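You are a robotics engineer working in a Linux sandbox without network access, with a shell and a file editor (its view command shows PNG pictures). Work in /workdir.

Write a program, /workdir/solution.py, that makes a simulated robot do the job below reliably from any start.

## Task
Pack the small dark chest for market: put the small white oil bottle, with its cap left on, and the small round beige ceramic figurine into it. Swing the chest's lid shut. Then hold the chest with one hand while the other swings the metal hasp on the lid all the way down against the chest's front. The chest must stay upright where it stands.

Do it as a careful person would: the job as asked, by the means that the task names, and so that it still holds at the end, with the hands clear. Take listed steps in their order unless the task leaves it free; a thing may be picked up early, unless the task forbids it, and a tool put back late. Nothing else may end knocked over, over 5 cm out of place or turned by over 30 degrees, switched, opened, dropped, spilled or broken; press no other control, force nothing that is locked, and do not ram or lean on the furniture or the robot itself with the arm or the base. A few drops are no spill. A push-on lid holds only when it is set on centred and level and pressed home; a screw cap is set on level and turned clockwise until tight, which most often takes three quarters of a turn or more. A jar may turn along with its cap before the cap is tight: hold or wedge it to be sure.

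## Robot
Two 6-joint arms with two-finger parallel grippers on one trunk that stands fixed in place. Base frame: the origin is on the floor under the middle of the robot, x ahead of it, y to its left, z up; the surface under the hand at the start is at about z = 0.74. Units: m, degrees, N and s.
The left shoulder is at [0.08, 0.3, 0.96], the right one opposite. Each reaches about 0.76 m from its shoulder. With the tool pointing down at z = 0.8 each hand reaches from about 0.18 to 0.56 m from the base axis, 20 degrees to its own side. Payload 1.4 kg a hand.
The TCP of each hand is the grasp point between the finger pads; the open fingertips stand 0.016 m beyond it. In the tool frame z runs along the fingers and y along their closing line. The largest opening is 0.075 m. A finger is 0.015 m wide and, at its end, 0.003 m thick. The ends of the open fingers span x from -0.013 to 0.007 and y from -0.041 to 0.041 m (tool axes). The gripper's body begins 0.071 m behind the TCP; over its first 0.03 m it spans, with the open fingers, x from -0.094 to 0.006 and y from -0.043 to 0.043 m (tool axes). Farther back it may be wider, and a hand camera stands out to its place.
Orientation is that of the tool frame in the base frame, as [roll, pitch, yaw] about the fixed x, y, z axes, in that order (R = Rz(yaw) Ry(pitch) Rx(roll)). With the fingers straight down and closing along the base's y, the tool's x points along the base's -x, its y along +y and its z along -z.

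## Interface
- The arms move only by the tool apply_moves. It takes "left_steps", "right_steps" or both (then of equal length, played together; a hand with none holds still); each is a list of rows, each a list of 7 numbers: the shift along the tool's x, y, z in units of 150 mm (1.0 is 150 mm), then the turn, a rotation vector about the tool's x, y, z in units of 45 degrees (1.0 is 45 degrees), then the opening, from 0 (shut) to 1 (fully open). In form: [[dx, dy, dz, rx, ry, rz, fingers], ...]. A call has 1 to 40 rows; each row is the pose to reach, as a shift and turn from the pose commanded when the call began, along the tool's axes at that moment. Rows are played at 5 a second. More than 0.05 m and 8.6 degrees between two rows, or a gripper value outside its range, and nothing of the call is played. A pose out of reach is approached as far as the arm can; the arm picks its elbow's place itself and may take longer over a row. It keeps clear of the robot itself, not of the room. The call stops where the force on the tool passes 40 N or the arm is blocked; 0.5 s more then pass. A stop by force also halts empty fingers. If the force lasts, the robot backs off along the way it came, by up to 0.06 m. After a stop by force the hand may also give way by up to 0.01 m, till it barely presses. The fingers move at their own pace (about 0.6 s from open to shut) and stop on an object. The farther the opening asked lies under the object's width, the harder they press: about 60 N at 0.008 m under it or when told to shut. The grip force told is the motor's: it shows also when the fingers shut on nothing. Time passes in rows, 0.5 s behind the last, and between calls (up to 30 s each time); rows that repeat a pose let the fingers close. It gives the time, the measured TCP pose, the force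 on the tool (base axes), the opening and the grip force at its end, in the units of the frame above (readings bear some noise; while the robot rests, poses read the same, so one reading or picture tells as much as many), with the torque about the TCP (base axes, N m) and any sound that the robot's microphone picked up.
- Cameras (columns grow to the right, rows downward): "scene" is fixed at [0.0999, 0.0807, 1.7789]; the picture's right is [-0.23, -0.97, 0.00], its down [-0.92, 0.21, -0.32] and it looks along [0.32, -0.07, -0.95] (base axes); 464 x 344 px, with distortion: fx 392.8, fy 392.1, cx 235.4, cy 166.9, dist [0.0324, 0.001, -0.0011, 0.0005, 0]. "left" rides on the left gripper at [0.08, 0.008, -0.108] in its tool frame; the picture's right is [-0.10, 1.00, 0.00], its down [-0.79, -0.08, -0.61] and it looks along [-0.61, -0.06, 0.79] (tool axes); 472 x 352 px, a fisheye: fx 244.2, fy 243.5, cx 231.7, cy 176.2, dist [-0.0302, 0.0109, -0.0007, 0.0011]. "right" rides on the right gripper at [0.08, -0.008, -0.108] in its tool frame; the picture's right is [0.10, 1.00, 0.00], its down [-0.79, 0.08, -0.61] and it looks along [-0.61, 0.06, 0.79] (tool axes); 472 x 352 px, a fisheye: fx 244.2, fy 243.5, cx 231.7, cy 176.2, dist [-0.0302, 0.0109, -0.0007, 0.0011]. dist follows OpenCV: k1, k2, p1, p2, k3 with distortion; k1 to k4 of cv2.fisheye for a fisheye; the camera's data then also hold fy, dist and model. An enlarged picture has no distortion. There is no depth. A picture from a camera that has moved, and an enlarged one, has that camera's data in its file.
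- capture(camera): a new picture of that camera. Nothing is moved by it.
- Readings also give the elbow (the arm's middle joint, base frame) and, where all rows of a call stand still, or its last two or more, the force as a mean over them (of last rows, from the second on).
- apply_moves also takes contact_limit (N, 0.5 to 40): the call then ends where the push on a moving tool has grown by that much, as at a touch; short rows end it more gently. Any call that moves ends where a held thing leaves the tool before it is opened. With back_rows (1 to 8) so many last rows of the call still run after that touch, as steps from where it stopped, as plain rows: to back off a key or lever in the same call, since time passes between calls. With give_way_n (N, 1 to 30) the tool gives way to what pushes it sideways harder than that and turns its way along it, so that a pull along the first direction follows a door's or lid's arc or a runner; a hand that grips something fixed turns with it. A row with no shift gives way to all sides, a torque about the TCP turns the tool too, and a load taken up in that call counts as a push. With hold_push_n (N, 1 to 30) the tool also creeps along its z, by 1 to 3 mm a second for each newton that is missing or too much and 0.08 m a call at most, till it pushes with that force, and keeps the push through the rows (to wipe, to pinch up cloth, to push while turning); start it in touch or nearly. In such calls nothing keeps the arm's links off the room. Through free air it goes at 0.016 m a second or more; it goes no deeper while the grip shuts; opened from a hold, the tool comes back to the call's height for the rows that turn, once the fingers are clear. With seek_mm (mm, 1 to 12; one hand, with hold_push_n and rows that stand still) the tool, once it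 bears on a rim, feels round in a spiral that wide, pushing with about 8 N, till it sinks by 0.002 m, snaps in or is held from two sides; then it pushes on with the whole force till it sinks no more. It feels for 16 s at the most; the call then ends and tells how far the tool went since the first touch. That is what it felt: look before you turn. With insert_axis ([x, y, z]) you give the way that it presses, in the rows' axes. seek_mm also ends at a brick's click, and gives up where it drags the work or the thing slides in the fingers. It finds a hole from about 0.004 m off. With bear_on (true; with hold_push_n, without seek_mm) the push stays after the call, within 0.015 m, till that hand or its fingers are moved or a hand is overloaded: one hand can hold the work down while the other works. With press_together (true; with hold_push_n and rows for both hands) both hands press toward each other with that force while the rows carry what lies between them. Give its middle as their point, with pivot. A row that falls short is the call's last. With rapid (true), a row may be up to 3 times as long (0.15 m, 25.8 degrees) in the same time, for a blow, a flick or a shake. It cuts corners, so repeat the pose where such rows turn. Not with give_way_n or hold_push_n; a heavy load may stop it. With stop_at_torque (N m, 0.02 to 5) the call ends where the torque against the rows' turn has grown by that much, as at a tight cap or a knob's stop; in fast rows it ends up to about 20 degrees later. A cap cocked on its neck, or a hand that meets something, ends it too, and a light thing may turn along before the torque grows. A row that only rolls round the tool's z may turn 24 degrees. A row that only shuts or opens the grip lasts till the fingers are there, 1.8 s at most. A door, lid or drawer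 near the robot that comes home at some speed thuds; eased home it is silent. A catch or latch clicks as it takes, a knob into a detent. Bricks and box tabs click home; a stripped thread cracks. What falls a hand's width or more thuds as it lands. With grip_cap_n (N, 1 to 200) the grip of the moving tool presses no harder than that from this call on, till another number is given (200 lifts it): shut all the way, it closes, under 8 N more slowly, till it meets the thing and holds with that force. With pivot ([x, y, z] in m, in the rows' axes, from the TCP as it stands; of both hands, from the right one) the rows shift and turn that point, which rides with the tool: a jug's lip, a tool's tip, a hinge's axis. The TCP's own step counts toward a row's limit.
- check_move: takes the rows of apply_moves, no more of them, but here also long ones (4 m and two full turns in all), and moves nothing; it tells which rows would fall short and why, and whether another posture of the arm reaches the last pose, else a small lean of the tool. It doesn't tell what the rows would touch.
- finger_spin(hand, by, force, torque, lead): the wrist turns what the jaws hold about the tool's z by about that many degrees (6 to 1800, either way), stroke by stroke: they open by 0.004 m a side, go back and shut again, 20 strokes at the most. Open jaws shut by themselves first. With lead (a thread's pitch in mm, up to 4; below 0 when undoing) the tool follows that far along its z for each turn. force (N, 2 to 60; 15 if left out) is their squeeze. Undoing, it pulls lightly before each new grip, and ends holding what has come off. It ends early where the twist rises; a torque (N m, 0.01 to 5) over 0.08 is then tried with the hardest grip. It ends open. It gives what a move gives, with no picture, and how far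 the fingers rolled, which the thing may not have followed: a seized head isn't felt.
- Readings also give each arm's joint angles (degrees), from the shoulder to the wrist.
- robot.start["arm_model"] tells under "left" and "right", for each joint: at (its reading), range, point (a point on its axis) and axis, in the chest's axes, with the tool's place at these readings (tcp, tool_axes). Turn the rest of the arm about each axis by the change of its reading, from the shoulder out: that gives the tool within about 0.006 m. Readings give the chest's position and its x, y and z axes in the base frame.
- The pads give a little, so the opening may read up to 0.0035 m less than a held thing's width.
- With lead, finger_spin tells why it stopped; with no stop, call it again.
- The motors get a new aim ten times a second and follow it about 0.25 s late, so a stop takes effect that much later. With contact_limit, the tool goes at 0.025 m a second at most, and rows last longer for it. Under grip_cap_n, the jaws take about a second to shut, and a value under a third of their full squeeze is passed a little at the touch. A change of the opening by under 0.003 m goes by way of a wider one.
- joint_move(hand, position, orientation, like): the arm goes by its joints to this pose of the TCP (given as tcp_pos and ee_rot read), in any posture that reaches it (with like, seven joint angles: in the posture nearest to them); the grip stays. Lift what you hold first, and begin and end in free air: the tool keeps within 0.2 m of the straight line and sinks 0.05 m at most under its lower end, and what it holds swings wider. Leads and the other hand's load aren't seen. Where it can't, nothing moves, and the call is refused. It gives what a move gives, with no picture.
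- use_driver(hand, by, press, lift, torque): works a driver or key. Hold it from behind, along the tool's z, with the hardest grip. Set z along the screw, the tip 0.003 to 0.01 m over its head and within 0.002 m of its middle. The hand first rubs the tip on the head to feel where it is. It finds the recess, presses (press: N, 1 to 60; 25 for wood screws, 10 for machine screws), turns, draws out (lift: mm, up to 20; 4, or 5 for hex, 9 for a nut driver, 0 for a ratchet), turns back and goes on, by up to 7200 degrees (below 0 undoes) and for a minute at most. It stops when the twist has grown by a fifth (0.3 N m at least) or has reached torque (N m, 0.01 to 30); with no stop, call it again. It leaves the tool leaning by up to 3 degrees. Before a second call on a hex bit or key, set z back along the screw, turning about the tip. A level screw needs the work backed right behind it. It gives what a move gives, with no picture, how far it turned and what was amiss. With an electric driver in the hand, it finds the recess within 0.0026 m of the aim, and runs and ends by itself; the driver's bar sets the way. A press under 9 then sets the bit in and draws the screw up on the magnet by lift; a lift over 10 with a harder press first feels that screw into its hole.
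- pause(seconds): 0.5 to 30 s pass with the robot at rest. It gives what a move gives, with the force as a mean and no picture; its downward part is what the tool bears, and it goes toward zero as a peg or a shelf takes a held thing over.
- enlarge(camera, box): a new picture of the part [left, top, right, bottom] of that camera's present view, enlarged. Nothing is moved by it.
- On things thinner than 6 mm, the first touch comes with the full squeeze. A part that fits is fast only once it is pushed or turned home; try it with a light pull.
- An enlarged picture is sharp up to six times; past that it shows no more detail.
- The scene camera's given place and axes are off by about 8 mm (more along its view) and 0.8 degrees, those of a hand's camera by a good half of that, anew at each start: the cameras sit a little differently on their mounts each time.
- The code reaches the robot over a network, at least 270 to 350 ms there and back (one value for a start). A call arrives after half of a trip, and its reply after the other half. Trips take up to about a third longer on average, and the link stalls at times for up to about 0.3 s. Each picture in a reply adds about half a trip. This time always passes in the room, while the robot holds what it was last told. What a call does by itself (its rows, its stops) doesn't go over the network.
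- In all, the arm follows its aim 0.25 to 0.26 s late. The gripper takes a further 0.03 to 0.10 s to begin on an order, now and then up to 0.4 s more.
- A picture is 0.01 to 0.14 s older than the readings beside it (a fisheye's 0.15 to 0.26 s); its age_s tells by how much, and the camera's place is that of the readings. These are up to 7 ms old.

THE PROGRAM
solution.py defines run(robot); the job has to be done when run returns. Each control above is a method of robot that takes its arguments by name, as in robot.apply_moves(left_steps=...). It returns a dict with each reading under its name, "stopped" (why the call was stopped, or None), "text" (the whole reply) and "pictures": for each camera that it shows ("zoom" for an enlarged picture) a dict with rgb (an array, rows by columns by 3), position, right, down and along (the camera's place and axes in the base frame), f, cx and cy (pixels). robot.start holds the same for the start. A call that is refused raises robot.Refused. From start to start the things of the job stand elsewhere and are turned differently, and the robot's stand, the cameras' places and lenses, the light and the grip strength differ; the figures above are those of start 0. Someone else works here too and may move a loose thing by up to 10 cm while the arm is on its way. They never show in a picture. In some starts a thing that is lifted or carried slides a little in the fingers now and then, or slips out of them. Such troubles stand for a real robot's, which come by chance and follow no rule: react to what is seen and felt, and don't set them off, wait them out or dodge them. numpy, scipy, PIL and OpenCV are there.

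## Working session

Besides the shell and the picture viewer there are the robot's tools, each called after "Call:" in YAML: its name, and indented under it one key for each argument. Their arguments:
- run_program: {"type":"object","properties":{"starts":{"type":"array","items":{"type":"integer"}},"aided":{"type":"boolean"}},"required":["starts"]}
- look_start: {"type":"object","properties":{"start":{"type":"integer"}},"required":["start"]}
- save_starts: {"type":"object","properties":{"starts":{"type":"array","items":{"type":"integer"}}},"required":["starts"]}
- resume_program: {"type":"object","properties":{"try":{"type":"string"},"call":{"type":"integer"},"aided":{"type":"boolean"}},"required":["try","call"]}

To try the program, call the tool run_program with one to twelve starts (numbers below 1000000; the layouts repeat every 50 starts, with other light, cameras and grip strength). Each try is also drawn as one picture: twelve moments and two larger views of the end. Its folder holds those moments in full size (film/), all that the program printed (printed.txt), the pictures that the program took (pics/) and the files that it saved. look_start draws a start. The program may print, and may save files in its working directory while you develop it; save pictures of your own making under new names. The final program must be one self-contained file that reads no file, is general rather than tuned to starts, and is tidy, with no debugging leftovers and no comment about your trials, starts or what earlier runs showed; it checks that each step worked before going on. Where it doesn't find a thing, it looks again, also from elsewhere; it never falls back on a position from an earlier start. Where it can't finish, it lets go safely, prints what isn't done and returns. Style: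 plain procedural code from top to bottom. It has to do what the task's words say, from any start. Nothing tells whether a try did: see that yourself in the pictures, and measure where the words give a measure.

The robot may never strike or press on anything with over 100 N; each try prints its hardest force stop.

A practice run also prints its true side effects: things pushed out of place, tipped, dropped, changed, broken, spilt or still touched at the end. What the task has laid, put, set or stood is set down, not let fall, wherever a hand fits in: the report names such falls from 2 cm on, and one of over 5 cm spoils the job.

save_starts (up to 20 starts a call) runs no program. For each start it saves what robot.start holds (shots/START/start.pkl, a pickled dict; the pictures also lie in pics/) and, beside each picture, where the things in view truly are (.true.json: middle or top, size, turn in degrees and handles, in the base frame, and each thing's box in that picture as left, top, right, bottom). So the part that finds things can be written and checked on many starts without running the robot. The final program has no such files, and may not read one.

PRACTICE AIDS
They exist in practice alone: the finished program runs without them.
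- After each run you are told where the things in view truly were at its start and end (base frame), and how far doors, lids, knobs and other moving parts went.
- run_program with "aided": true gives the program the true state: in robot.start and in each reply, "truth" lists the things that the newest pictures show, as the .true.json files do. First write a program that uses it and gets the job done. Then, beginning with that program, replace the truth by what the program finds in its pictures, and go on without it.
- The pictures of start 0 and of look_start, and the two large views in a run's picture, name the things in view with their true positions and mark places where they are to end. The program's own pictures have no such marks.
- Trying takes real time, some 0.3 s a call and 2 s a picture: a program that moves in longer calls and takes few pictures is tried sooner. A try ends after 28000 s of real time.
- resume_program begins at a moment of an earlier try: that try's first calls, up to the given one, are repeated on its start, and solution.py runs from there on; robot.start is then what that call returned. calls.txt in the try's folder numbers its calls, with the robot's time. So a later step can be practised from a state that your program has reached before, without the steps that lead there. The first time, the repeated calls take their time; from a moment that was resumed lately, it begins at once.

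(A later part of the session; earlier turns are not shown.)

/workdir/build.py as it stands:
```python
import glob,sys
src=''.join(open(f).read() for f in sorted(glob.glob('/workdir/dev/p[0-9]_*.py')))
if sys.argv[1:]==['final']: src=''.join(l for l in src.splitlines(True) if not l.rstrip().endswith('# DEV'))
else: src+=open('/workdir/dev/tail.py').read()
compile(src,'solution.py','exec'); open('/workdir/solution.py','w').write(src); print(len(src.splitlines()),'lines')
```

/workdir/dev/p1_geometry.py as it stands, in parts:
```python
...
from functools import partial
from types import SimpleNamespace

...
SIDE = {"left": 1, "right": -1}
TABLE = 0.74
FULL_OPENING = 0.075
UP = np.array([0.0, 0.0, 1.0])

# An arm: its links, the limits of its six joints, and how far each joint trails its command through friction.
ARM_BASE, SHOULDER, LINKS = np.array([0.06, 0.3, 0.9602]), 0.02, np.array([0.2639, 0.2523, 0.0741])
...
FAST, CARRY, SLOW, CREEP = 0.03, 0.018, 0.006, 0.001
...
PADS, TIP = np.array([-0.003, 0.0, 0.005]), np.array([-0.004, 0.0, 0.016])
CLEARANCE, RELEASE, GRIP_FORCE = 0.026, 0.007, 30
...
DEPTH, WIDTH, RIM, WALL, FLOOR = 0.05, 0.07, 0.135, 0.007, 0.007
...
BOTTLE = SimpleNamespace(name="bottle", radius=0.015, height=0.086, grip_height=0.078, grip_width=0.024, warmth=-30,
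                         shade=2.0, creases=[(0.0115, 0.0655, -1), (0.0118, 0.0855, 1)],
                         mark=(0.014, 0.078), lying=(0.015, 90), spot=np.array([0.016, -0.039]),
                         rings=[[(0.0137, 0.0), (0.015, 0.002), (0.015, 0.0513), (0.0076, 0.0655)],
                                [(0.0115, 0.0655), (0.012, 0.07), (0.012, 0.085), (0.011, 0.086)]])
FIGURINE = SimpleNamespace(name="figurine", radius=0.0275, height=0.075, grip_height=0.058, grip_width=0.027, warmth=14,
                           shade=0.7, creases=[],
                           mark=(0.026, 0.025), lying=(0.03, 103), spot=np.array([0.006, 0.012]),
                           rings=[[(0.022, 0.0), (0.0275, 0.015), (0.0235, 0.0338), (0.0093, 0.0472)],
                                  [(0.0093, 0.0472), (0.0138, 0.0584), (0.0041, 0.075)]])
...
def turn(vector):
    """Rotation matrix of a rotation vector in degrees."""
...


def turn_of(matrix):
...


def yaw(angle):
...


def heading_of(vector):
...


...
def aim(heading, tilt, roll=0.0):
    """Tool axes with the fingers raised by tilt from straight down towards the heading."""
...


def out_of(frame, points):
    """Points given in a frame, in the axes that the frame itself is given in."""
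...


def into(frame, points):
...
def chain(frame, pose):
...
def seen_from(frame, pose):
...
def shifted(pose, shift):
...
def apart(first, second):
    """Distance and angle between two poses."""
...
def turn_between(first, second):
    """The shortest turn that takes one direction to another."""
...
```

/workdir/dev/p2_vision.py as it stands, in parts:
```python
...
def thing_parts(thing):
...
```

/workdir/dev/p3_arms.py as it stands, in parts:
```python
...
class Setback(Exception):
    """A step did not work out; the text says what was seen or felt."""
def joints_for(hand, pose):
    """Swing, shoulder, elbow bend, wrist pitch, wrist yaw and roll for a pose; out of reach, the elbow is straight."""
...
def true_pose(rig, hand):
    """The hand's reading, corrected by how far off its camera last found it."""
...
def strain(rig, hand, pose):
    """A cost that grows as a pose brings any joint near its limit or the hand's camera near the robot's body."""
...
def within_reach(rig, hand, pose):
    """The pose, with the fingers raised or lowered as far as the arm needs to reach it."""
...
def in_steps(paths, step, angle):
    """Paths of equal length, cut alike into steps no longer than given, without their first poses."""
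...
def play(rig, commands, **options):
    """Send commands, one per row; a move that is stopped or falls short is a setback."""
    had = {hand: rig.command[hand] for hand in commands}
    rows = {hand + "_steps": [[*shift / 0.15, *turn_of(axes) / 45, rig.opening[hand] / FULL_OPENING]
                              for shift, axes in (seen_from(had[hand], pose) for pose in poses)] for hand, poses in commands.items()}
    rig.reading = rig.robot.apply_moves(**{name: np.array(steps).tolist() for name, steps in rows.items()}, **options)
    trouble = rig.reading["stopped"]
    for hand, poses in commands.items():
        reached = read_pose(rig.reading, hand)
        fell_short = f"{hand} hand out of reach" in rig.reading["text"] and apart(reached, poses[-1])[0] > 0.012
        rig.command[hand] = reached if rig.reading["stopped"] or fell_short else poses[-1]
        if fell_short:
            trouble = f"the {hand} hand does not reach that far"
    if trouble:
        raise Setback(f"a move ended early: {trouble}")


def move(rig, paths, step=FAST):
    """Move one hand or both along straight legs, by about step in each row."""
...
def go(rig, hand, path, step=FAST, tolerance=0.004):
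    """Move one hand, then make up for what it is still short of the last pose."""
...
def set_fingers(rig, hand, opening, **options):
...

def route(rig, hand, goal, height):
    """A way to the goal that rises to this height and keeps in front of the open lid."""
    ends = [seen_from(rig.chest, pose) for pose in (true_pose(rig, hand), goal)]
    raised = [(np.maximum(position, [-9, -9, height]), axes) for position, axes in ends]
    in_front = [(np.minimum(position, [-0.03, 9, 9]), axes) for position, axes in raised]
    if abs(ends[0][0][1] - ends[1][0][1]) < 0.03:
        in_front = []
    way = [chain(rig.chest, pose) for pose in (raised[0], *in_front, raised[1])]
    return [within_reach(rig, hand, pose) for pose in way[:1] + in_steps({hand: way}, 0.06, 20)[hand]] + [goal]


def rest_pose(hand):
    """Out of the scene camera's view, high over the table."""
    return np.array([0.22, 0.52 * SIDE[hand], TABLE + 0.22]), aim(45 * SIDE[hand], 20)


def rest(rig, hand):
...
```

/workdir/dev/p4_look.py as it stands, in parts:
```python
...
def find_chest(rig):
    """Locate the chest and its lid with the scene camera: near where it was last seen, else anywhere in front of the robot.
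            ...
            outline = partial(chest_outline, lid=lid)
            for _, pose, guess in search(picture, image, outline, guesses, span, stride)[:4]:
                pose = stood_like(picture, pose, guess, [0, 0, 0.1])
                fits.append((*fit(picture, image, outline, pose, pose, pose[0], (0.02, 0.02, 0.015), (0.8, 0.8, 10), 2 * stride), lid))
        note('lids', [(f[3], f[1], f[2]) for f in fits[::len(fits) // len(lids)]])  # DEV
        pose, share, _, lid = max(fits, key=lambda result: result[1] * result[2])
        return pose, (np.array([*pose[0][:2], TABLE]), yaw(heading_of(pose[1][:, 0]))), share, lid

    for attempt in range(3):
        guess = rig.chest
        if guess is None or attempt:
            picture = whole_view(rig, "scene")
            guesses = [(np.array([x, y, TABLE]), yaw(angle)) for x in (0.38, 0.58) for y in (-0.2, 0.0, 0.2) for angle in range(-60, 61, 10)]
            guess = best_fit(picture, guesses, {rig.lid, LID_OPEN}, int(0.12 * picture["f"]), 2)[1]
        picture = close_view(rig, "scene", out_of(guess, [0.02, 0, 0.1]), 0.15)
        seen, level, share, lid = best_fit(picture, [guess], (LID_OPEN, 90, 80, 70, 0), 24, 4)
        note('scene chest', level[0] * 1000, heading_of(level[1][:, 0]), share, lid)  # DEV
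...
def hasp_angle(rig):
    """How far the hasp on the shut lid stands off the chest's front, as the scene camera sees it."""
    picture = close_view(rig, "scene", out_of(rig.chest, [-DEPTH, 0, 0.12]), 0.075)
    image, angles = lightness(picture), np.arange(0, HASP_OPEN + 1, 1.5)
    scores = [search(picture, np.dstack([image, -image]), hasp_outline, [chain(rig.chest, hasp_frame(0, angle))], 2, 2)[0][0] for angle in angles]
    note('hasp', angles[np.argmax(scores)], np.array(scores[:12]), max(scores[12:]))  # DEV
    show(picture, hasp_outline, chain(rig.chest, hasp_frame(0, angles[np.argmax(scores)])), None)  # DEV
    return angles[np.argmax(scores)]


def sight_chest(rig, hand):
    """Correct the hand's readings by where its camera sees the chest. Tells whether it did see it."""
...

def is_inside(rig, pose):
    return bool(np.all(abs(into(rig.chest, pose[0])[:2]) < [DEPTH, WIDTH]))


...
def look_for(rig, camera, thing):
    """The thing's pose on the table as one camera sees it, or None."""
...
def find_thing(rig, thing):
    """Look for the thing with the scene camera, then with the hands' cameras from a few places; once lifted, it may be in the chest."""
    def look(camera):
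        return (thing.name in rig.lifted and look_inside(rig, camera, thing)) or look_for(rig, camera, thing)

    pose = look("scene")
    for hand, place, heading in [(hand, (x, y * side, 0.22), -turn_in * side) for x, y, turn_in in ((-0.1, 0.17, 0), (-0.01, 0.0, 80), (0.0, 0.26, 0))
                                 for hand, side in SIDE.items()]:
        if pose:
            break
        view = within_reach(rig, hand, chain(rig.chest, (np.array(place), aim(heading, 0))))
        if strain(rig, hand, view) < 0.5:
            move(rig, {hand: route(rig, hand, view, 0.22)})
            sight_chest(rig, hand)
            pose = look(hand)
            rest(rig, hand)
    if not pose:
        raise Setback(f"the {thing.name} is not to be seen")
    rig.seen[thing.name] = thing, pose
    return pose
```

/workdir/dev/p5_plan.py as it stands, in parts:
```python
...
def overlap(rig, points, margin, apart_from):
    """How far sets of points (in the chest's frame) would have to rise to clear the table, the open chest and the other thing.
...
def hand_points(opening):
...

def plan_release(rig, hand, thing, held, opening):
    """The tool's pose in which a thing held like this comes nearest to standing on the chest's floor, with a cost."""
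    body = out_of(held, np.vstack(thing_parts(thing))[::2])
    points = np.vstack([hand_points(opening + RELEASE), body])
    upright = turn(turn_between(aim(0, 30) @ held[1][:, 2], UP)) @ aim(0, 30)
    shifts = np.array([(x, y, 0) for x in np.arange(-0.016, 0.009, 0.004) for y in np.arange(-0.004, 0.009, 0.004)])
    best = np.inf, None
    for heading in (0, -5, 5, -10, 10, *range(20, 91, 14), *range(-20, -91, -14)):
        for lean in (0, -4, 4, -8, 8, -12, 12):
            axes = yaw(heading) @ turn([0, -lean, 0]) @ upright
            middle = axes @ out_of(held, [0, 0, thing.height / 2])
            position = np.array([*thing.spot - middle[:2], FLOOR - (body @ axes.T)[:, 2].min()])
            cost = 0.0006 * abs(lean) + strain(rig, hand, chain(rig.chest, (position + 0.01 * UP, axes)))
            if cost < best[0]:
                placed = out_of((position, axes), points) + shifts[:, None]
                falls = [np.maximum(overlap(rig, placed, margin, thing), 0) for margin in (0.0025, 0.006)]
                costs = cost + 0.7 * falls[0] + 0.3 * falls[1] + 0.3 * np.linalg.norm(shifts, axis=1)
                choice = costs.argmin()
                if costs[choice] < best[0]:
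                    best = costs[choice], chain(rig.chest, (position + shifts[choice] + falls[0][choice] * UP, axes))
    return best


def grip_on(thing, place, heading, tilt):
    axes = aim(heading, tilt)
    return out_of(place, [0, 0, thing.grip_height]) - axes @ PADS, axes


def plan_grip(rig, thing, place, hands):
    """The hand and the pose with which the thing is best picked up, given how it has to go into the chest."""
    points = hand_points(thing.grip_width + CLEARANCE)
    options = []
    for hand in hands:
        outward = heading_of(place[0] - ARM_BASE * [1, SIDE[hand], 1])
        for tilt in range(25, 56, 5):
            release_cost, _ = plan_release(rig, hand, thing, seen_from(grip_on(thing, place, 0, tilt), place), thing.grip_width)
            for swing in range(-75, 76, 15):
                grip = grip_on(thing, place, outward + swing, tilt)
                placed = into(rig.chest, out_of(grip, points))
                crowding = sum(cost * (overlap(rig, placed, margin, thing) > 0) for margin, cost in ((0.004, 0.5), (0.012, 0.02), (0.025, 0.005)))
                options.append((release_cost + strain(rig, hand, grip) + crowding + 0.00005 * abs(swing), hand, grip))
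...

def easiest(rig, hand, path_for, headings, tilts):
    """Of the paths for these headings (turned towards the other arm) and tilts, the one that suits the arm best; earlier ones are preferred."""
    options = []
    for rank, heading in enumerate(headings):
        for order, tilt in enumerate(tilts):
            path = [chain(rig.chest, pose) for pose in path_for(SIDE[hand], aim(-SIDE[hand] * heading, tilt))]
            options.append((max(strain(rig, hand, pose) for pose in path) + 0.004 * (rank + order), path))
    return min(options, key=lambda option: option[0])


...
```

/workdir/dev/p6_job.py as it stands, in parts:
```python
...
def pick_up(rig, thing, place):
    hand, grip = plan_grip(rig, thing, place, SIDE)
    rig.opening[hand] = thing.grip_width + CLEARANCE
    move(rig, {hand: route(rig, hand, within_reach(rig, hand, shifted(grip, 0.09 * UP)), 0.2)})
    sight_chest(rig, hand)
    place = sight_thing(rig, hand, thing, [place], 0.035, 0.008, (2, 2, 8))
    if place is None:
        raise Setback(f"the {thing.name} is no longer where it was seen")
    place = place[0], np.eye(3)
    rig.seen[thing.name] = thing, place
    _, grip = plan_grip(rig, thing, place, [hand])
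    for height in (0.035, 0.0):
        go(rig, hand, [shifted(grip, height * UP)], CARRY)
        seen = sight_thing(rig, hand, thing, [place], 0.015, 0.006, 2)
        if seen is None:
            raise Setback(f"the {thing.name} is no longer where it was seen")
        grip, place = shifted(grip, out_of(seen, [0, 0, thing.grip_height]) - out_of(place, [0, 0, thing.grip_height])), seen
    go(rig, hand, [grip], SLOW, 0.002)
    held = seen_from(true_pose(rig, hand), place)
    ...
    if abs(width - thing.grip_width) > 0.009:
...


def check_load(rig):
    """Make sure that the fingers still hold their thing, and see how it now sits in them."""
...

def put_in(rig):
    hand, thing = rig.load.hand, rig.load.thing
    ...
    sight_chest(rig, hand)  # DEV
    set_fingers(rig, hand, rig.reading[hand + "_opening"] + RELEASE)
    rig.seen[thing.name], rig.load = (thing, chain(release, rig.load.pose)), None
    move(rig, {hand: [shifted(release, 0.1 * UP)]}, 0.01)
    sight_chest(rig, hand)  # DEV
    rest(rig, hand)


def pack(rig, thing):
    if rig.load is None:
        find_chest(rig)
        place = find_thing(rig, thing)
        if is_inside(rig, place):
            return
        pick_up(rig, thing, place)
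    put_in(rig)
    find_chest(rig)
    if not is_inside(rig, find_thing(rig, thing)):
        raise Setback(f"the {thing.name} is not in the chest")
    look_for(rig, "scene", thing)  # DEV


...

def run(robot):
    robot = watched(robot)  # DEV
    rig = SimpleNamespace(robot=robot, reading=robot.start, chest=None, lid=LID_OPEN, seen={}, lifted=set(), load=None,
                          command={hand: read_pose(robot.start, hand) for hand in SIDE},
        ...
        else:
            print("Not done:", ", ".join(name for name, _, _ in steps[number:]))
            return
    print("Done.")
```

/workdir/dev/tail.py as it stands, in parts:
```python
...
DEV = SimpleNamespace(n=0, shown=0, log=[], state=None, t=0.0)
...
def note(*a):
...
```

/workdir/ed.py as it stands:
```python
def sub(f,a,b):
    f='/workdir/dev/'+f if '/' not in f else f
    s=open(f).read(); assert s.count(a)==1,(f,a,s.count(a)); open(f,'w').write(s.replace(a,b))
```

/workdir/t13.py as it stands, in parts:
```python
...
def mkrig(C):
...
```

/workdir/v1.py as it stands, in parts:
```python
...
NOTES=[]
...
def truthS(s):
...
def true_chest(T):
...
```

```bash
cd /workdir; python3 - <<'E'
from ed import sub
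# --- arms
sub('p3_arms.py','''    if trouble:
        raise Setback''','''    if trouble:
        if "left the tool" in trouble:
            rig.load = None
        raise Setback''')
sub('p3_arms.py','''    in_front = [(np.minimum(position, [-0.03, 9, 9]), axes) for position, axes in raised]
    if abs(ends[0][0][1] - ends[1][0][1]) < 0.03:
        in_front = []
''','''    in_front = [(np.clip(position, [-9, -0.17, 0], [-0.03, 0.17, 9]), axes) for position, axes in raised]
    if abs(in_front[0][0][1] - in_front[1][0][1]) < 0.03:
        in_front = []
    else:
        in_front = [(position, within_reach(rig, hand, chain(rig.chest, (position, axes)))[1]) for position, axes in in_front]
''')
E
python3 - <<'E'
import re
s=open('/workdir/dev/p3_arms.py').read()
a=s.index('def route'); b=s.index('def rest_pose')
s=s[:a]+'''def route(rig, hand, goal, height):
    """A way to the goal that rises to this height and, where it comes near the chest, keeps in front of the open lid."""
    start = true_pose(rig, hand)
    ends = np.maximum(into(rig.chest, [start[0], goal[0]]), [-9, -9, height])
    in_front = np.clip(ends, [-9, -0.17, 0], [-0.03, 0.17, 9])
    points = out_of(rig.chest, [ends[0], *(in_front if np.ptp(in_front[:, 1]) > 0.03 else []), ends[1]])
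    parts = np.append(0, np.cumsum(np.linalg.norm(np.diff(points, axis=0), axis=1) + 1e-6))
    way = [(point, start[1] @ turn(part / parts[-1] * turn_of(start[1].T @ goal[1]))) for point, part in zip(points, parts)]
    return [within_reach(rig, hand, pose) for pose in way[:1] + in_steps({hand: way}, 0.06, 20)[hand]] + [goal]


'''+s[b:]
open('/workdir/dev/p3_arms.py','w').write(s)
E
python3 lg.py runs/016_start1 125 133
```

```text
125 left 2 t 314.5 [ 38.3  41.3 163.9]  -70/ 70 F [0.3, -1.0, -0.1] o 0.0745 [  2.  29.  95.  26. -66.   7.]
126 left 4 t 316.2 [ 40.   40.4 162.1]  -70/ 73 F [0.4, 1.3, 5.1] o 0.0746 [  2.  29.  96.  22. -68.   7.]
127 right 21 t 321.3 [-78.7 -10.9 121.1]   55/ 50 F [-4.0, -5.9, 1.2] o 0.0001 [57. 27. 97.  3. -1.  7.]
128 right 6 t 323.3 [-114.8  -13.4   87.6]   66/ 55 F [-0.5, -0.7, 0.5] o 0.0001 [ 58.  28. 109. -14.   6.   2.]
130 right 2 t 325.8 [-112.6  -13.8   85.9]   65/ 55 F [1.4, 2.2, -4.4] o 0.0001 [ 59.  28. 108. -13.   4.   2.]
131 right 2 t 327.1 [-111.3  -11.7   90.5]   65/ 55 F [-0.5, 0.4, -3.3] o 0.0001 [ 59.  28. 107. -13.   5.   2.]
132 right 12 t 330.4 [-73.6 -12.2  89.4]   66/ 54 F [-4.4, -3.9, 1.0] o 0.0001 [ 54.  31. 101.  -9.  10.  -1.]
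133 right 4 t 332.0 [-111.9  -13.7   84.9]   65/ 54 F [1.8, 2.6, -2.2] o 0.0001 [ 59.  29. 108. -13.   5.   2.]
```

```bash
cd /workdir; python3 - <<'E'
s=open('/workdir/dev/p5_plan.py').read()
a=s.index('def plan_release'); b=s.index('def easiest')
s=s[:a]+'''def plan_release(rig, hand, thing, held, opening):
    """The tool's pose in which a thing held like this comes nearest to standing on the chest's floor, with a cost.

    The thing goes to its own spot, unless something is in the way there.
    """
    body = out_of(held, np.vstack(thing_parts(thing))[::2])
    points = np.vstack([hand_points(opening + RELEASE), body])
    upright = turn(turn_between(aim(0, 30) @ held[1][:, 2], UP)) @ aim(0, 30)
    shifts = np.array([(x, y, 0) for x in np.arange(-0.016, 0.009, 0.004) for y in np.arange(-0.004, 0.009, 0.004)])
    best = np.inf, None
    for spot, extra in ((thing.spot, 0), (thing.spot * [1, -1.3], 0.04)):
        for heading, lean in product((0, -5, 5, -10, 10, *range(20, 91, 14), *range(-20, -91, -14)), (0, -4, 4, -8, 8, -12, 12)):
            axes = yaw(heading) @ turn([0, -lean, 0]) @ upright
            middle = axes @ out_of(held, [0, 0, thing.height / 2])
            position = np.array([*spot - middle[:2], FLOOR - (body @ axes.T)[:, 2].min()])
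            cost = extra + 0.0006 * abs(lean) + strain(rig, hand, chain(rig.chest, (position + 0.01 * UP, axes)))
            if cost < best[0]:
                placed = out_of((position, axes), points) + shifts[:, None]
                falls = [np.maximum(overlap(rig, placed, margin, thing), 0) for margin in (0.0025, 0.006)]
                costs = cost + 0.7 * falls[0] + 0.3 * falls[1] + 0.3 * np.linalg.norm(shifts, axis=1)
                choice = costs.argmin()
                if costs[choice] < best[0]:
                    best = costs[choice], chain(rig.chest, (position + shifts[choice] + falls[0][choice] * UP, axes))
    return best


def crowding(rig, thing, points):
    """A cost for how close these points come to the table, the chest or the other thing."""
    placed = into(rig.chest, points)
    return sum(cost * (overlap(rig, placed, margin, thing) > 0) for margin, cost in ((0.004, 0.5), (0.012, 0.02), (0.025, 0.005)))


def outward(hand, point):
    return heading_of(point - ARM_BASE * [1, SIDE[hand], 1])


def plan_set_down(rig, hand, thing, held, near):
    """The tool's pose in which a thing held like this stands on the table near a point, with a cost.

    Where the hand cannot stand it up, it is laid with its foot towards the arm: from there it can.
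    """
    body = out_of(held, np.vstack(thing_parts(thing))[::2])
    points = np.vstack([hand_points(thing.grip_width + CLEARANCE), body])
    slant = np.degrees(np.arctan2(-held[1][0, 2], -held[1][2, 2]))
    best = np.inf, None
    for lean, swing, shift in product((0, 8, thing.most_lean, thing.lying[1]), range(-105, 106, 15), ((0, 0), (0.03, 0), (0.02, 0.045), (0.02, -0.045))):
        axes = aim(outward(hand, near) + swing, slant - lean * np.sign(slant))
        foot_aside = abs(180 * (slant < 0) - abs(swing))
        cost = 0.1 * np.hypot(*shift) + (0.001 * lean + 0.00005 * abs(swing) if lean < 45 else 0.15 + 0.001 * foot_aside)
        middle = axes @ out_of(held, [0, 0, thing.height / 2])
        pose = np.array([*near[:2] + shift - middle[:2], TABLE - (body @ axes.T)[:, 2].min()]), axes
        if cost < best[0]:
            best = min(best, (cost + strain(rig, hand, pose) + crowding(rig, thing, out_of(pose, points) + 0.002 * UP), pose), key=lambda option: option[0])
    return best


def is_upright(pose):
    return pose[1][2, 2] > 0.7


def at_rest(thing, pose):
    """The pose, turned about the place of the grip until the thing stands upright or lies with its own x pointing down."""
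    axes = np.eye(3) if is_upright(pose) else yaw(heading_of(pose[1][:, 2])) @ turn([0, thing.lying[1], 0])
    return out_of(pose, thing.grip_height * UP) - thing.grip_height * axes[:, 2], axes


def grip_on(thing, place, heading, tilt):
    """The tool's pose for a grip, given in the thing's frame; on a lying thing it is raised for the fingertips to clear the table."""
    axes = place[1] @ aim(heading, tilt)
    grip = out_of(place, [0, 0, thing.grip_height]) - axes @ PADS, axes
    ground = out_of(place, np.vstack(thing_parts(thing)))[:, 2].min()
    lowest = out_of(grip, hand_points(thing.grip_width + CLEARANCE))[:, 2].min()
    return shifted(grip, np.clip(ground + 0.003 - lowest, 0, 0.008) * UP)


def plan_grip(rig, thing, place, hands):
    """The hand and the pose with which the thing is best picked up: to go into the chest if it stands, else to be stood up."""
    points = hand_points(thing.grip_width + CLEARANCE)
    level = shifted(place, (TABLE - out_of(place, np.vstack(thing_parts(thing)))[:, 2].min()) * UP)
    middle = out_of(place, [0, 0, thing.height / 2])
    options = []
    for hand, tilt in product(hands, range(25, 56, 5) if is_upright(place) else (62, 70, 78, 86, 100, -70, -85, -100, -115)):
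        if is_upright(place):
            later, _ = plan_release(rig, hand, thing, seen_from(grip_on(thing, place, 0, tilt), place), thing.grip_width)
            headings = [(outward(hand, middle) + swing, 0.00005 * abs(swing)) for swing in range(-75, 76, 15)]
        else:
            later, _ = plan_set_down(rig, hand, thing, seen_from(grip_on(thing, place, 180 * (tilt < 0), tilt), place), middle)
            headings = [(180 * (tilt < 0) + lean, 0.001 * abs(lean)) for lean in range(-24, 25, 8)]
        for heading, cost in headings:
            grip = grip_on(thing, place, heading, tilt)
            cost += later + strain(rig, hand, grip) + crowding(rig, thing, out_of(grip, points) + level[0] - place[0])
            options.append((cost, hand, grip, tilt))
    cost, hand, grip, tilt = min(options, key=lambda option: option[0])
    note('plan grip', thing.name, hand, cost, joints_for(hand, grip), heading_of(grip[1][:, 2]), tilt)  # DEV
    if cost > 0.5:
        raise Setback(f"no hand can get at the {thing.name}")
    return hand, grip


'''+s[b:]
open('/workdir/dev/p5_plan.py','w').write(s)
from ed import sub
sub('p1_geometry.py','from types import','from itertools import product\nfrom types import')
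sub('p1_geometry.py','lying=(0.015, 90),','lying=(0.015, 90), most_lean=12,')
sub('p1_geometry.py','lying=(0.03, 103),','lying=(0.03, 103), most_lean=20,')
E
cat > t21.py <<'E'
from t13 import *
T=truthS(2); C=true_chest(T); rig=mkrig(C)
for th in(BOTTLE,FIGURINE):
  for xy in((.38,.2),(.52,.3),(.6,-.2),(.62,0.),(.65,.35)):
    line='%s %s'%(th.name[:3],xy); t0=time.time()
    for a in range(0,360,30):
        R=yaw(a)@turn([0,th.lying[1],0]); P=(np.array([*xy,TABLE+th.lying[0]])-R[:,2]*[1,1,0]*th.height/2,R)
        try:
            h,g=plan_grip(rig,th,P,SIDE); c,rel=plan_set_down(rig,h,th,seen_from(g,P),np.array([*xy,TABLE])); Q=chain(rel,seen_from(g,P))
            line+=' |%s%d %.2f '%(h[0],NOTES[-1][-1],NOTES[-1][3])+('up' if is_upright(Q) else '>%d'%(heading_of(Q[1][:,2])%360))
        except Setback: line+=' | XX'
    print(line,'%.1fs'%((time.time()-t0)/12),flush=True)
E
python3 t21.py
```

```text
bot (0.38, 0.2) |l78 0.01 up |l70 0.01 up |l62 0.00 up |l62 0.00 up |l-70 0.01 up |l-70 0.01 up |l-70 0.02 up |l-70 0.01 up |l-70 0.01 up |l70 0.01 up |l78 0.01 up |l78 0.01 up 3.3s
bot (0.52, 0.3) |l100 0.15 >0 |l86 0.03 up |l78 0.02 up |l62 0.00 up |l62 0.01 up |l-70 0.01 up |l-70 0.01 up |l-70 0.01 up |l62 0.01 up |l62 0.00 up |l78 0.02 up |l86 0.03 up 4.4s
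bot (0.6, -0.2) | XX | XX | XX |r-115 0.28 >85 |r-115 0.30 >295 | XX |r-70 0.27 >250 |r-70 0.27 >250 |r-70 0.27 >250 |r70 0.01 up |r78 0.03 up | XX 5.0s
bot (0.62, 0.0) | XX | XX | XX |l62 0.04 up | XX | XX | XX | XX | XX |r62 0.05 up | XX | XX 4.3s
bot (0.65, 0.35) | XX | XX | XX |l86 0.03 up |l62 0.02 up |l-70 0.32 >214 |l-70 0.31 >214 |l-70 0.32 >214 |l62 0.05 up |l70 0.03 up | XX | XX 4.5s
fig (0.38, 0.2) |l86 0.03 up |l70 0.03 up |l62 0.01 up |l62 0.00 up |l-70 0.01 up |l-70 0.02 up |l-70 0.02 up |l-70 0.02 up |l62 0.01 up |l78 0.02 up |l86 0.03 up |l86 0.03 up 4.0s
fig (0.52, 0.3) | XX |l100 0.21 >315 |l86 0.03 up |l62 0.01 up |l62 0.01 up |l-70 0.01 up |l-70 0.01 up |l-70 0.01 up |l62 0.01 up |l62 0.01 up |l86 0.03 up |l100 0.21 >45 4.7s
fig (0.6, -0.2) | XX | XX | XX |r-85 0.31 >250 | XX |r-85 0.31 >250 |r-70 0.08 up |r-70 0.08 up |r-70 0.08 up |r62 0.02 up |r86 0.05 up | XX 4.7s
fig (0.62, 0.0) | XX | XX | XX |l70 0.07 up |l-70 0.36 >136 |l-70 0.36 >136 | XX | XX | XX |r70 0.08 up | XX | XX 3.9s
fig (0.65, 0.35) | XX | XX | XX |l86 0.05 up |l62 0.02 up |l-70 0.29 >229 |l-70 0.29 >229 |l-70 0.29 >229 |l62 0.07 up |l70 0.03 up | XX | XX 4.7s
```

```bash
cd /workdir; python3 - <<'E'
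s=open('/workdir/dev/p5_plan.py').read()
a=s.index('def plan_set_down'); b=s.index('def is_upright')
s=s[:a]+'''def plan_set_down(rig, hand, thing, held, near):
    """The tool's pose in which a thing held like this stands on the table, near a point or where it first stood, with a cost.

    Where the hand cannot stand it up, it is laid crosswise to the arm: from there it can.
    """
    body = out_of(held, np.vstack(thing_parts(thing))[::2])
    points = np.vstack([hand_points(thing.grip_width + CLEARANCE), body])
    slant = np.degrees(np.arctan2(-held[1][0, 2], -held[1][2, 2]))
    spots = [near[:2] + shift for shift in ((0, 0), (0.02, 0.045), (0.02, -0.045))] + [rig.first_seen[thing.name][:2]]
    best = np.inf, None
    for lean, spot, swing in product((0, 8, thing.most_lean, thing.lying[1]), spots, range(-105, 106, 15)):
        cost = 0.1 * np.linalg.norm(spot - near[:2]) + (0.001 * lean + 0.00005 * abs(swing) if lean < 45 else 0.15 + 0.001 * abs(abs(swing) - 90))
        if cost < best[0]:
            axes = aim(outward(hand, np.append(spot, 0)) + swing, slant - lean * np.sign(slant))
            middle = axes @ out_of(held, [0, 0, thing.height / 2])
            pose = np.array([*spot - middle[:2], TABLE - (body @ axes.T)[:, 2].min()]), axes
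            cost += strain(rig, hand, pose)
            if cost < best[0]:
                best = min(best, (cost + crowding(rig, thing, out_of(pose, points) + 0.002 * UP), pose), key=lambda option: option[0])
    return best


'''+s[b:]
s=s.replace("(62, 70, 78, 86, 100, -70, -85, -100, -115)","(62, 70, 78, 86, 100, 115, 130, -50, -60, -70, -85)")
open('/workdir/dev/p5_plan.py','w').write(s)
E
sed -i "s/^for th in(BOTTLE,FIGURINE):/rig.first_seen={'bottle':np.array([.42,-.2,.74]),'figurine':np.array([.44,.2,.74])}\nfor th in(BOTTLE,FIGURINE):/; s/((.38,.2),(.52,.3),(.6,-.2),(.62,0.),(.65,.35))/((.52,.3),(.55,-.2),(.62,-.2),(.62,0.),(.68,.35))/" t21.py; python3 t21.py
```

```text
bot (0.52, 0.3) |l100 0.15 >270 |l86 0.03 up |l78 0.02 up |l62 0.00 up |l-50 0.01 up |l-50 0.01 up |l-50 0.01 up |l-50 0.01 up |l-50 0.01 up |l62 0.00 up |l78 0.02 up |l86 0.03 up 2.5s
bot (0.55, -0.2) |r115 0.16 >96 |r115 0.17 >96 |r130 0.17 >101 |r130 0.19 >101 | XX |r-85 0.06 up |r-50 0.01 up |r-50 0.01 up |r-50 0.01 up |r62 0.00 up |r78 0.02 up |r86 0.04 up 2.7s
bot (0.62, -0.2) |r130 0.19 >70 |r130 0.19 >70 |r130 0.19 >70 |r86 0.07 up |r100 0.29 >330 |r-85 0.07 up |r-50 0.03 up |r-50 0.03 up |r-50 0.03 up |r70 0.02 up |r86 0.04 up |r115 0.24 >330 2.8s
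bot (0.62, 0.0) | XX | XX | XX |l62 0.04 up |l-50 0.22 >111 |l-60 0.28 >141 | XX | XX | XX |r62 0.05 up | XX | XX 3.5s
bot (0.68, 0.35) |l130 0.31 >4 |l130 0.30 >4 |l130 0.30 >4 | XX |l62 0.03 up |l-50 0.20 >229 |l-50 0.20 >229 |l-50 0.20 >229 |l62 0.07 up |l86 0.04 up |l130 0.31 >4 |l130 0.30 >4 3.8s
fig (0.52, 0.3) |l115 0.15 >270 |l115 0.15 >270 |l86 0.03 up |l62 0.01 up |l-50 0.01 up |l-50 0.01 up |l-50 0.01 up |l-50 0.01 up |l-50 0.01 up |l62 0.01 up |l86 0.03 up |l115 0.15 >270 3.5s
fig (0.55, -0.2) |r115 0.16 >96 |r115 0.16 >96 |r130 0.18 >96 |r130 0.19 >96 |r130 0.26 >96 |r-85 0.06 up |r-50 0.01 up |r-50 0.01 up |r-50 0.01 up |r62 0.00 up |r70 0.04 up |r115 0.17 >96 3.1s
fig (0.62, -0.2) |r130 0.22 >40 |r130 0.22 >40 |r130 0.23 >40 |r130 0.24 >40 | XX |r-85 0.25 >220 |r-50 0.18 >250 |r-50 0.18 >250 |r70 0.11 up |r70 0.03 up |r-85 0.27 >220 |r130 0.27 >40 3.1s
fig (0.62, 0.0) | XX | XX | XX |l-60 0.06 up |l-50 0.04 up |l-70 0.07 up | XX | XX |r-60 0.26 >248 |r70 0.08 up | XX | XX 3.7s
fig (0.68, 0.35) | XX | XX |l130 0.21 >75 |l-85 0.10 up |l70 0.05 up |l-50 0.03 up |l-50 0.03 up |l-50 0.03 up |l-50 0.04 up |l86 0.06 up |l130 0.21 >255 |l130 0.22 >255 4.2s
```

```bash
cd /workdir; python3 - <<'E'
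from ed import sub
sub('p6_job.py',"    place = place[0], np.eye(3)\n","    place = at_rest(thing, place)\n")
sub('p6_job.py','''def put_in(rig):''','''def let_go(rig, opening):
    """Open the fingers and take the hand straight up and away."""
    load, tool = rig.load, true_pose(rig, rig.load.hand)
    rig.seen[load.thing.name], rig.load = (load.thing, chain(tool, load.pose)), None
    set_fingers(rig, load.hand, opening)
    move(rig, {load.hand: [shifted(tool, 0.1 * UP)]}, 0.01)
    sight_chest(rig, load.hand)  # DEV
    rest(rig, load.hand)


def set_down(rig):
    """Put the held thing back on the table, upright if the hand can."""
    hand, thing = rig.load.hand, rig.load.thing
    near = out_of(rig.seen[thing.name][1], thing.height / 2 * UP)
    _, release = plan_set_down(rig, hand, thing, rig.load.pose, near)
    height = 0.11 if apart(true_pose(rig, hand), release)[0] < 0.11 else 0.24
    move(rig, {hand: route(rig, hand, shifted(release, 0.03 * UP), height)}, CARRY)
    sight_chest(rig, hand)
    check_load(rig)
    cost, release = plan_set_down(rig, hand, thing, rig.load.pose, near)  # DEV
    note('set down', cost, chain(release, rig.load.pose)[0] * 1000, chain(release, rig.load.pose)[1][:, 2], joints_for(hand, release))  # DEV
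    _, release = plan_set_down(rig, hand, thing, rig.load.pose, near)
    go(rig, hand, route(rig, hand, shifted(release, 0.02 * UP), true_pose(rig, hand)[0][2] - TABLE), 0.01)
    go(rig, hand, [shifted(release, -0.003 * UP)], 0.003)
    let_go(rig, thing.grip_width + CLEARANCE)


def put_in(rig):''')
sub('p6_job.py','''    set_fingers(rig, hand, rig.reading[hand + "_opening"] + RELEASE)
    rig.seen[thing.name], rig.load = (thing, chain(release, rig.load.pose)), None
    move(rig, {hand: [shifted(release, 0.1 * UP)]}, 0.01)
    sight_chest(rig, hand)  # DEV
    rest(rig, hand)
''','''    let_go(rig, rig.reading[hand + "_opening"] + RELEASE)
''')
sub('p6_job.py','''    if rig.load is None:
        find_chest(rig)
        place = find_thing(rig, thing)
        if is_inside(rig, place):
            return
        pick_up(rig, thing, place)
    put_in(rig)
    find_chest(rig)
    if not is_inside(rig, find_thing(rig, thing)):
        raise Setback(f"the {thing.name} is not in the chest")
    look_for(rig, "scene", thing)  # DEV
''','''    """Go on until the thing is seen in the chest; one that has fallen over is stood up first."""
    for _ in range(5):
        if rig.load is None:
            find_chest(rig)
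            place = find_thing(rig, thing)
            if is_inside(rig, place):
                look_for(rig, "scene", thing)  # DEV
                return
            pick_up(rig, thing, place)
        if is_upright(rig.seen[thing.name][1]):
            put_in(rig)
        else:
            set_down(rig)
    raise Setback(f"the {thing.name} is not in the chest")
''')
sub('p6_job.py','''def run(robot):''','''def give_up(rig):
    """Set down whatever is held and take the hands away."""
    for step in (back_off, set_down, back_off):
        try:
            if rig.load or step is back_off:
                step(rig)
        except (Setback, rig.robot.Refused) as setback:
            print(f"letting go: {setback}")


def run(robot):''')
sub('p6_job.py','seen={}, lifted=set()','seen={}, first_seen={}, lifted=set()')
sub('p6_job.py','for attempt in range(3):','for attempt in range(ATTEMPTS):')
sub('p6_job.py','''        else:
            print("Not done''','''        else:
            give_up(rig)
            print("Not done''')
sub('p1_geometry.py','FULL_OPENING = 0.075\n','FULL_OPENING = 0.075\nATTEMPTS = 7\n')
sub('p4_look.py','''    rig.seen[thing.name] = thing, pose
    return pose''','''    pose = pose if is_inside(rig, pose) else at_rest(thing, pose)
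    rig.seen[thing.name] = thing, pose
    rig.first_seen.setdefault(thing.name, pose[0])
    return pose''')
sub('p4_look.py','''    note('hasp', angles[np.argmax(scores)]''','''    note('hasp', angles[np.argmax(np.array(scores) > max(scores) - 0.3)]''')
sub('p4_look.py','''    return angles[np.argmax(scores)]''','''    return angles[np.argmax(np.array(scores) > max(scores) - 0.3)]''')
# move is_upright / at_rest to the looking part
s=open('dev/p5_plan.py').read(); a=s.index('def is_upright'); b=s.index('def grip_on'); blk=s[a:b]
open('dev/p5_plan.py','w').write(s[:a]+s[b:])
sub('p4_look.py','def is_inside(rig, pose):',blk+'def is_inside(rig, pose):')
E
python3 build.py; grep -n "sight bottle scene\|sight figurine scene" runs/016_start[25]/notes.txt | cut -d' ' -f4-20 | sed 's/(\[[^]]*\]//' | cut -c1-70
```

```text
1234 lines
bottle scene  [-0.012 0.015 1.000]) 0.916 54.1 
bottle scene  [-0.024 0.019 1.000]) 0.732 41 inside
bottle scene  [-0.055 0.998 -0.002]) 0.381 42.6 
bottle scene  [-0.063 -0.998 -0.015]) 0.348 38.6 
bottle scene  [-0.008 0.005 1.000]) 0.283 23.5 
bottle scene  [0.495 -0.869 0.001]) 0.36 39.6 
bottle scene  [-0.999 0.031 -0.012]) 0.288 31.1 
bottle scene  [-1.000 -0.023 -0.008]) 0.341 37.5 
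figurine scene  [0.006 0.008 1.000]) 0.835 50.1 
figurine scene  [0.003 0.003 1.000]) 0.841 50.5 
bottle scene  [0.011 -0.021 1.000]) 0.621 53.4 
bottle scene  [0.035 -0.023 0.999]) 0.682 45 inside
bottle scene  [-0.040 -0.999 -0.015]) 0.376 41.4 
bottle scene  [-0.056 0.998 -0.003]) 0.439 48.3 
bottle scene  [-0.150 -0.989 0.001]) 0.256 28.4 
bottle scene  [0.165 0.986 0.009]) 0.386 43.2 
bottle scene  [1.000 0.014 0.006]) 0.53 18.6 
figurine scene  [0.002 0.002 1.000]) 0.776 46.5 
figurine scene  [-0.006 -0.028 1.000]) 0.758 31.1 inside
figurine scene  [0.972 0.058 -0.227]) 0.211 20.2 
```

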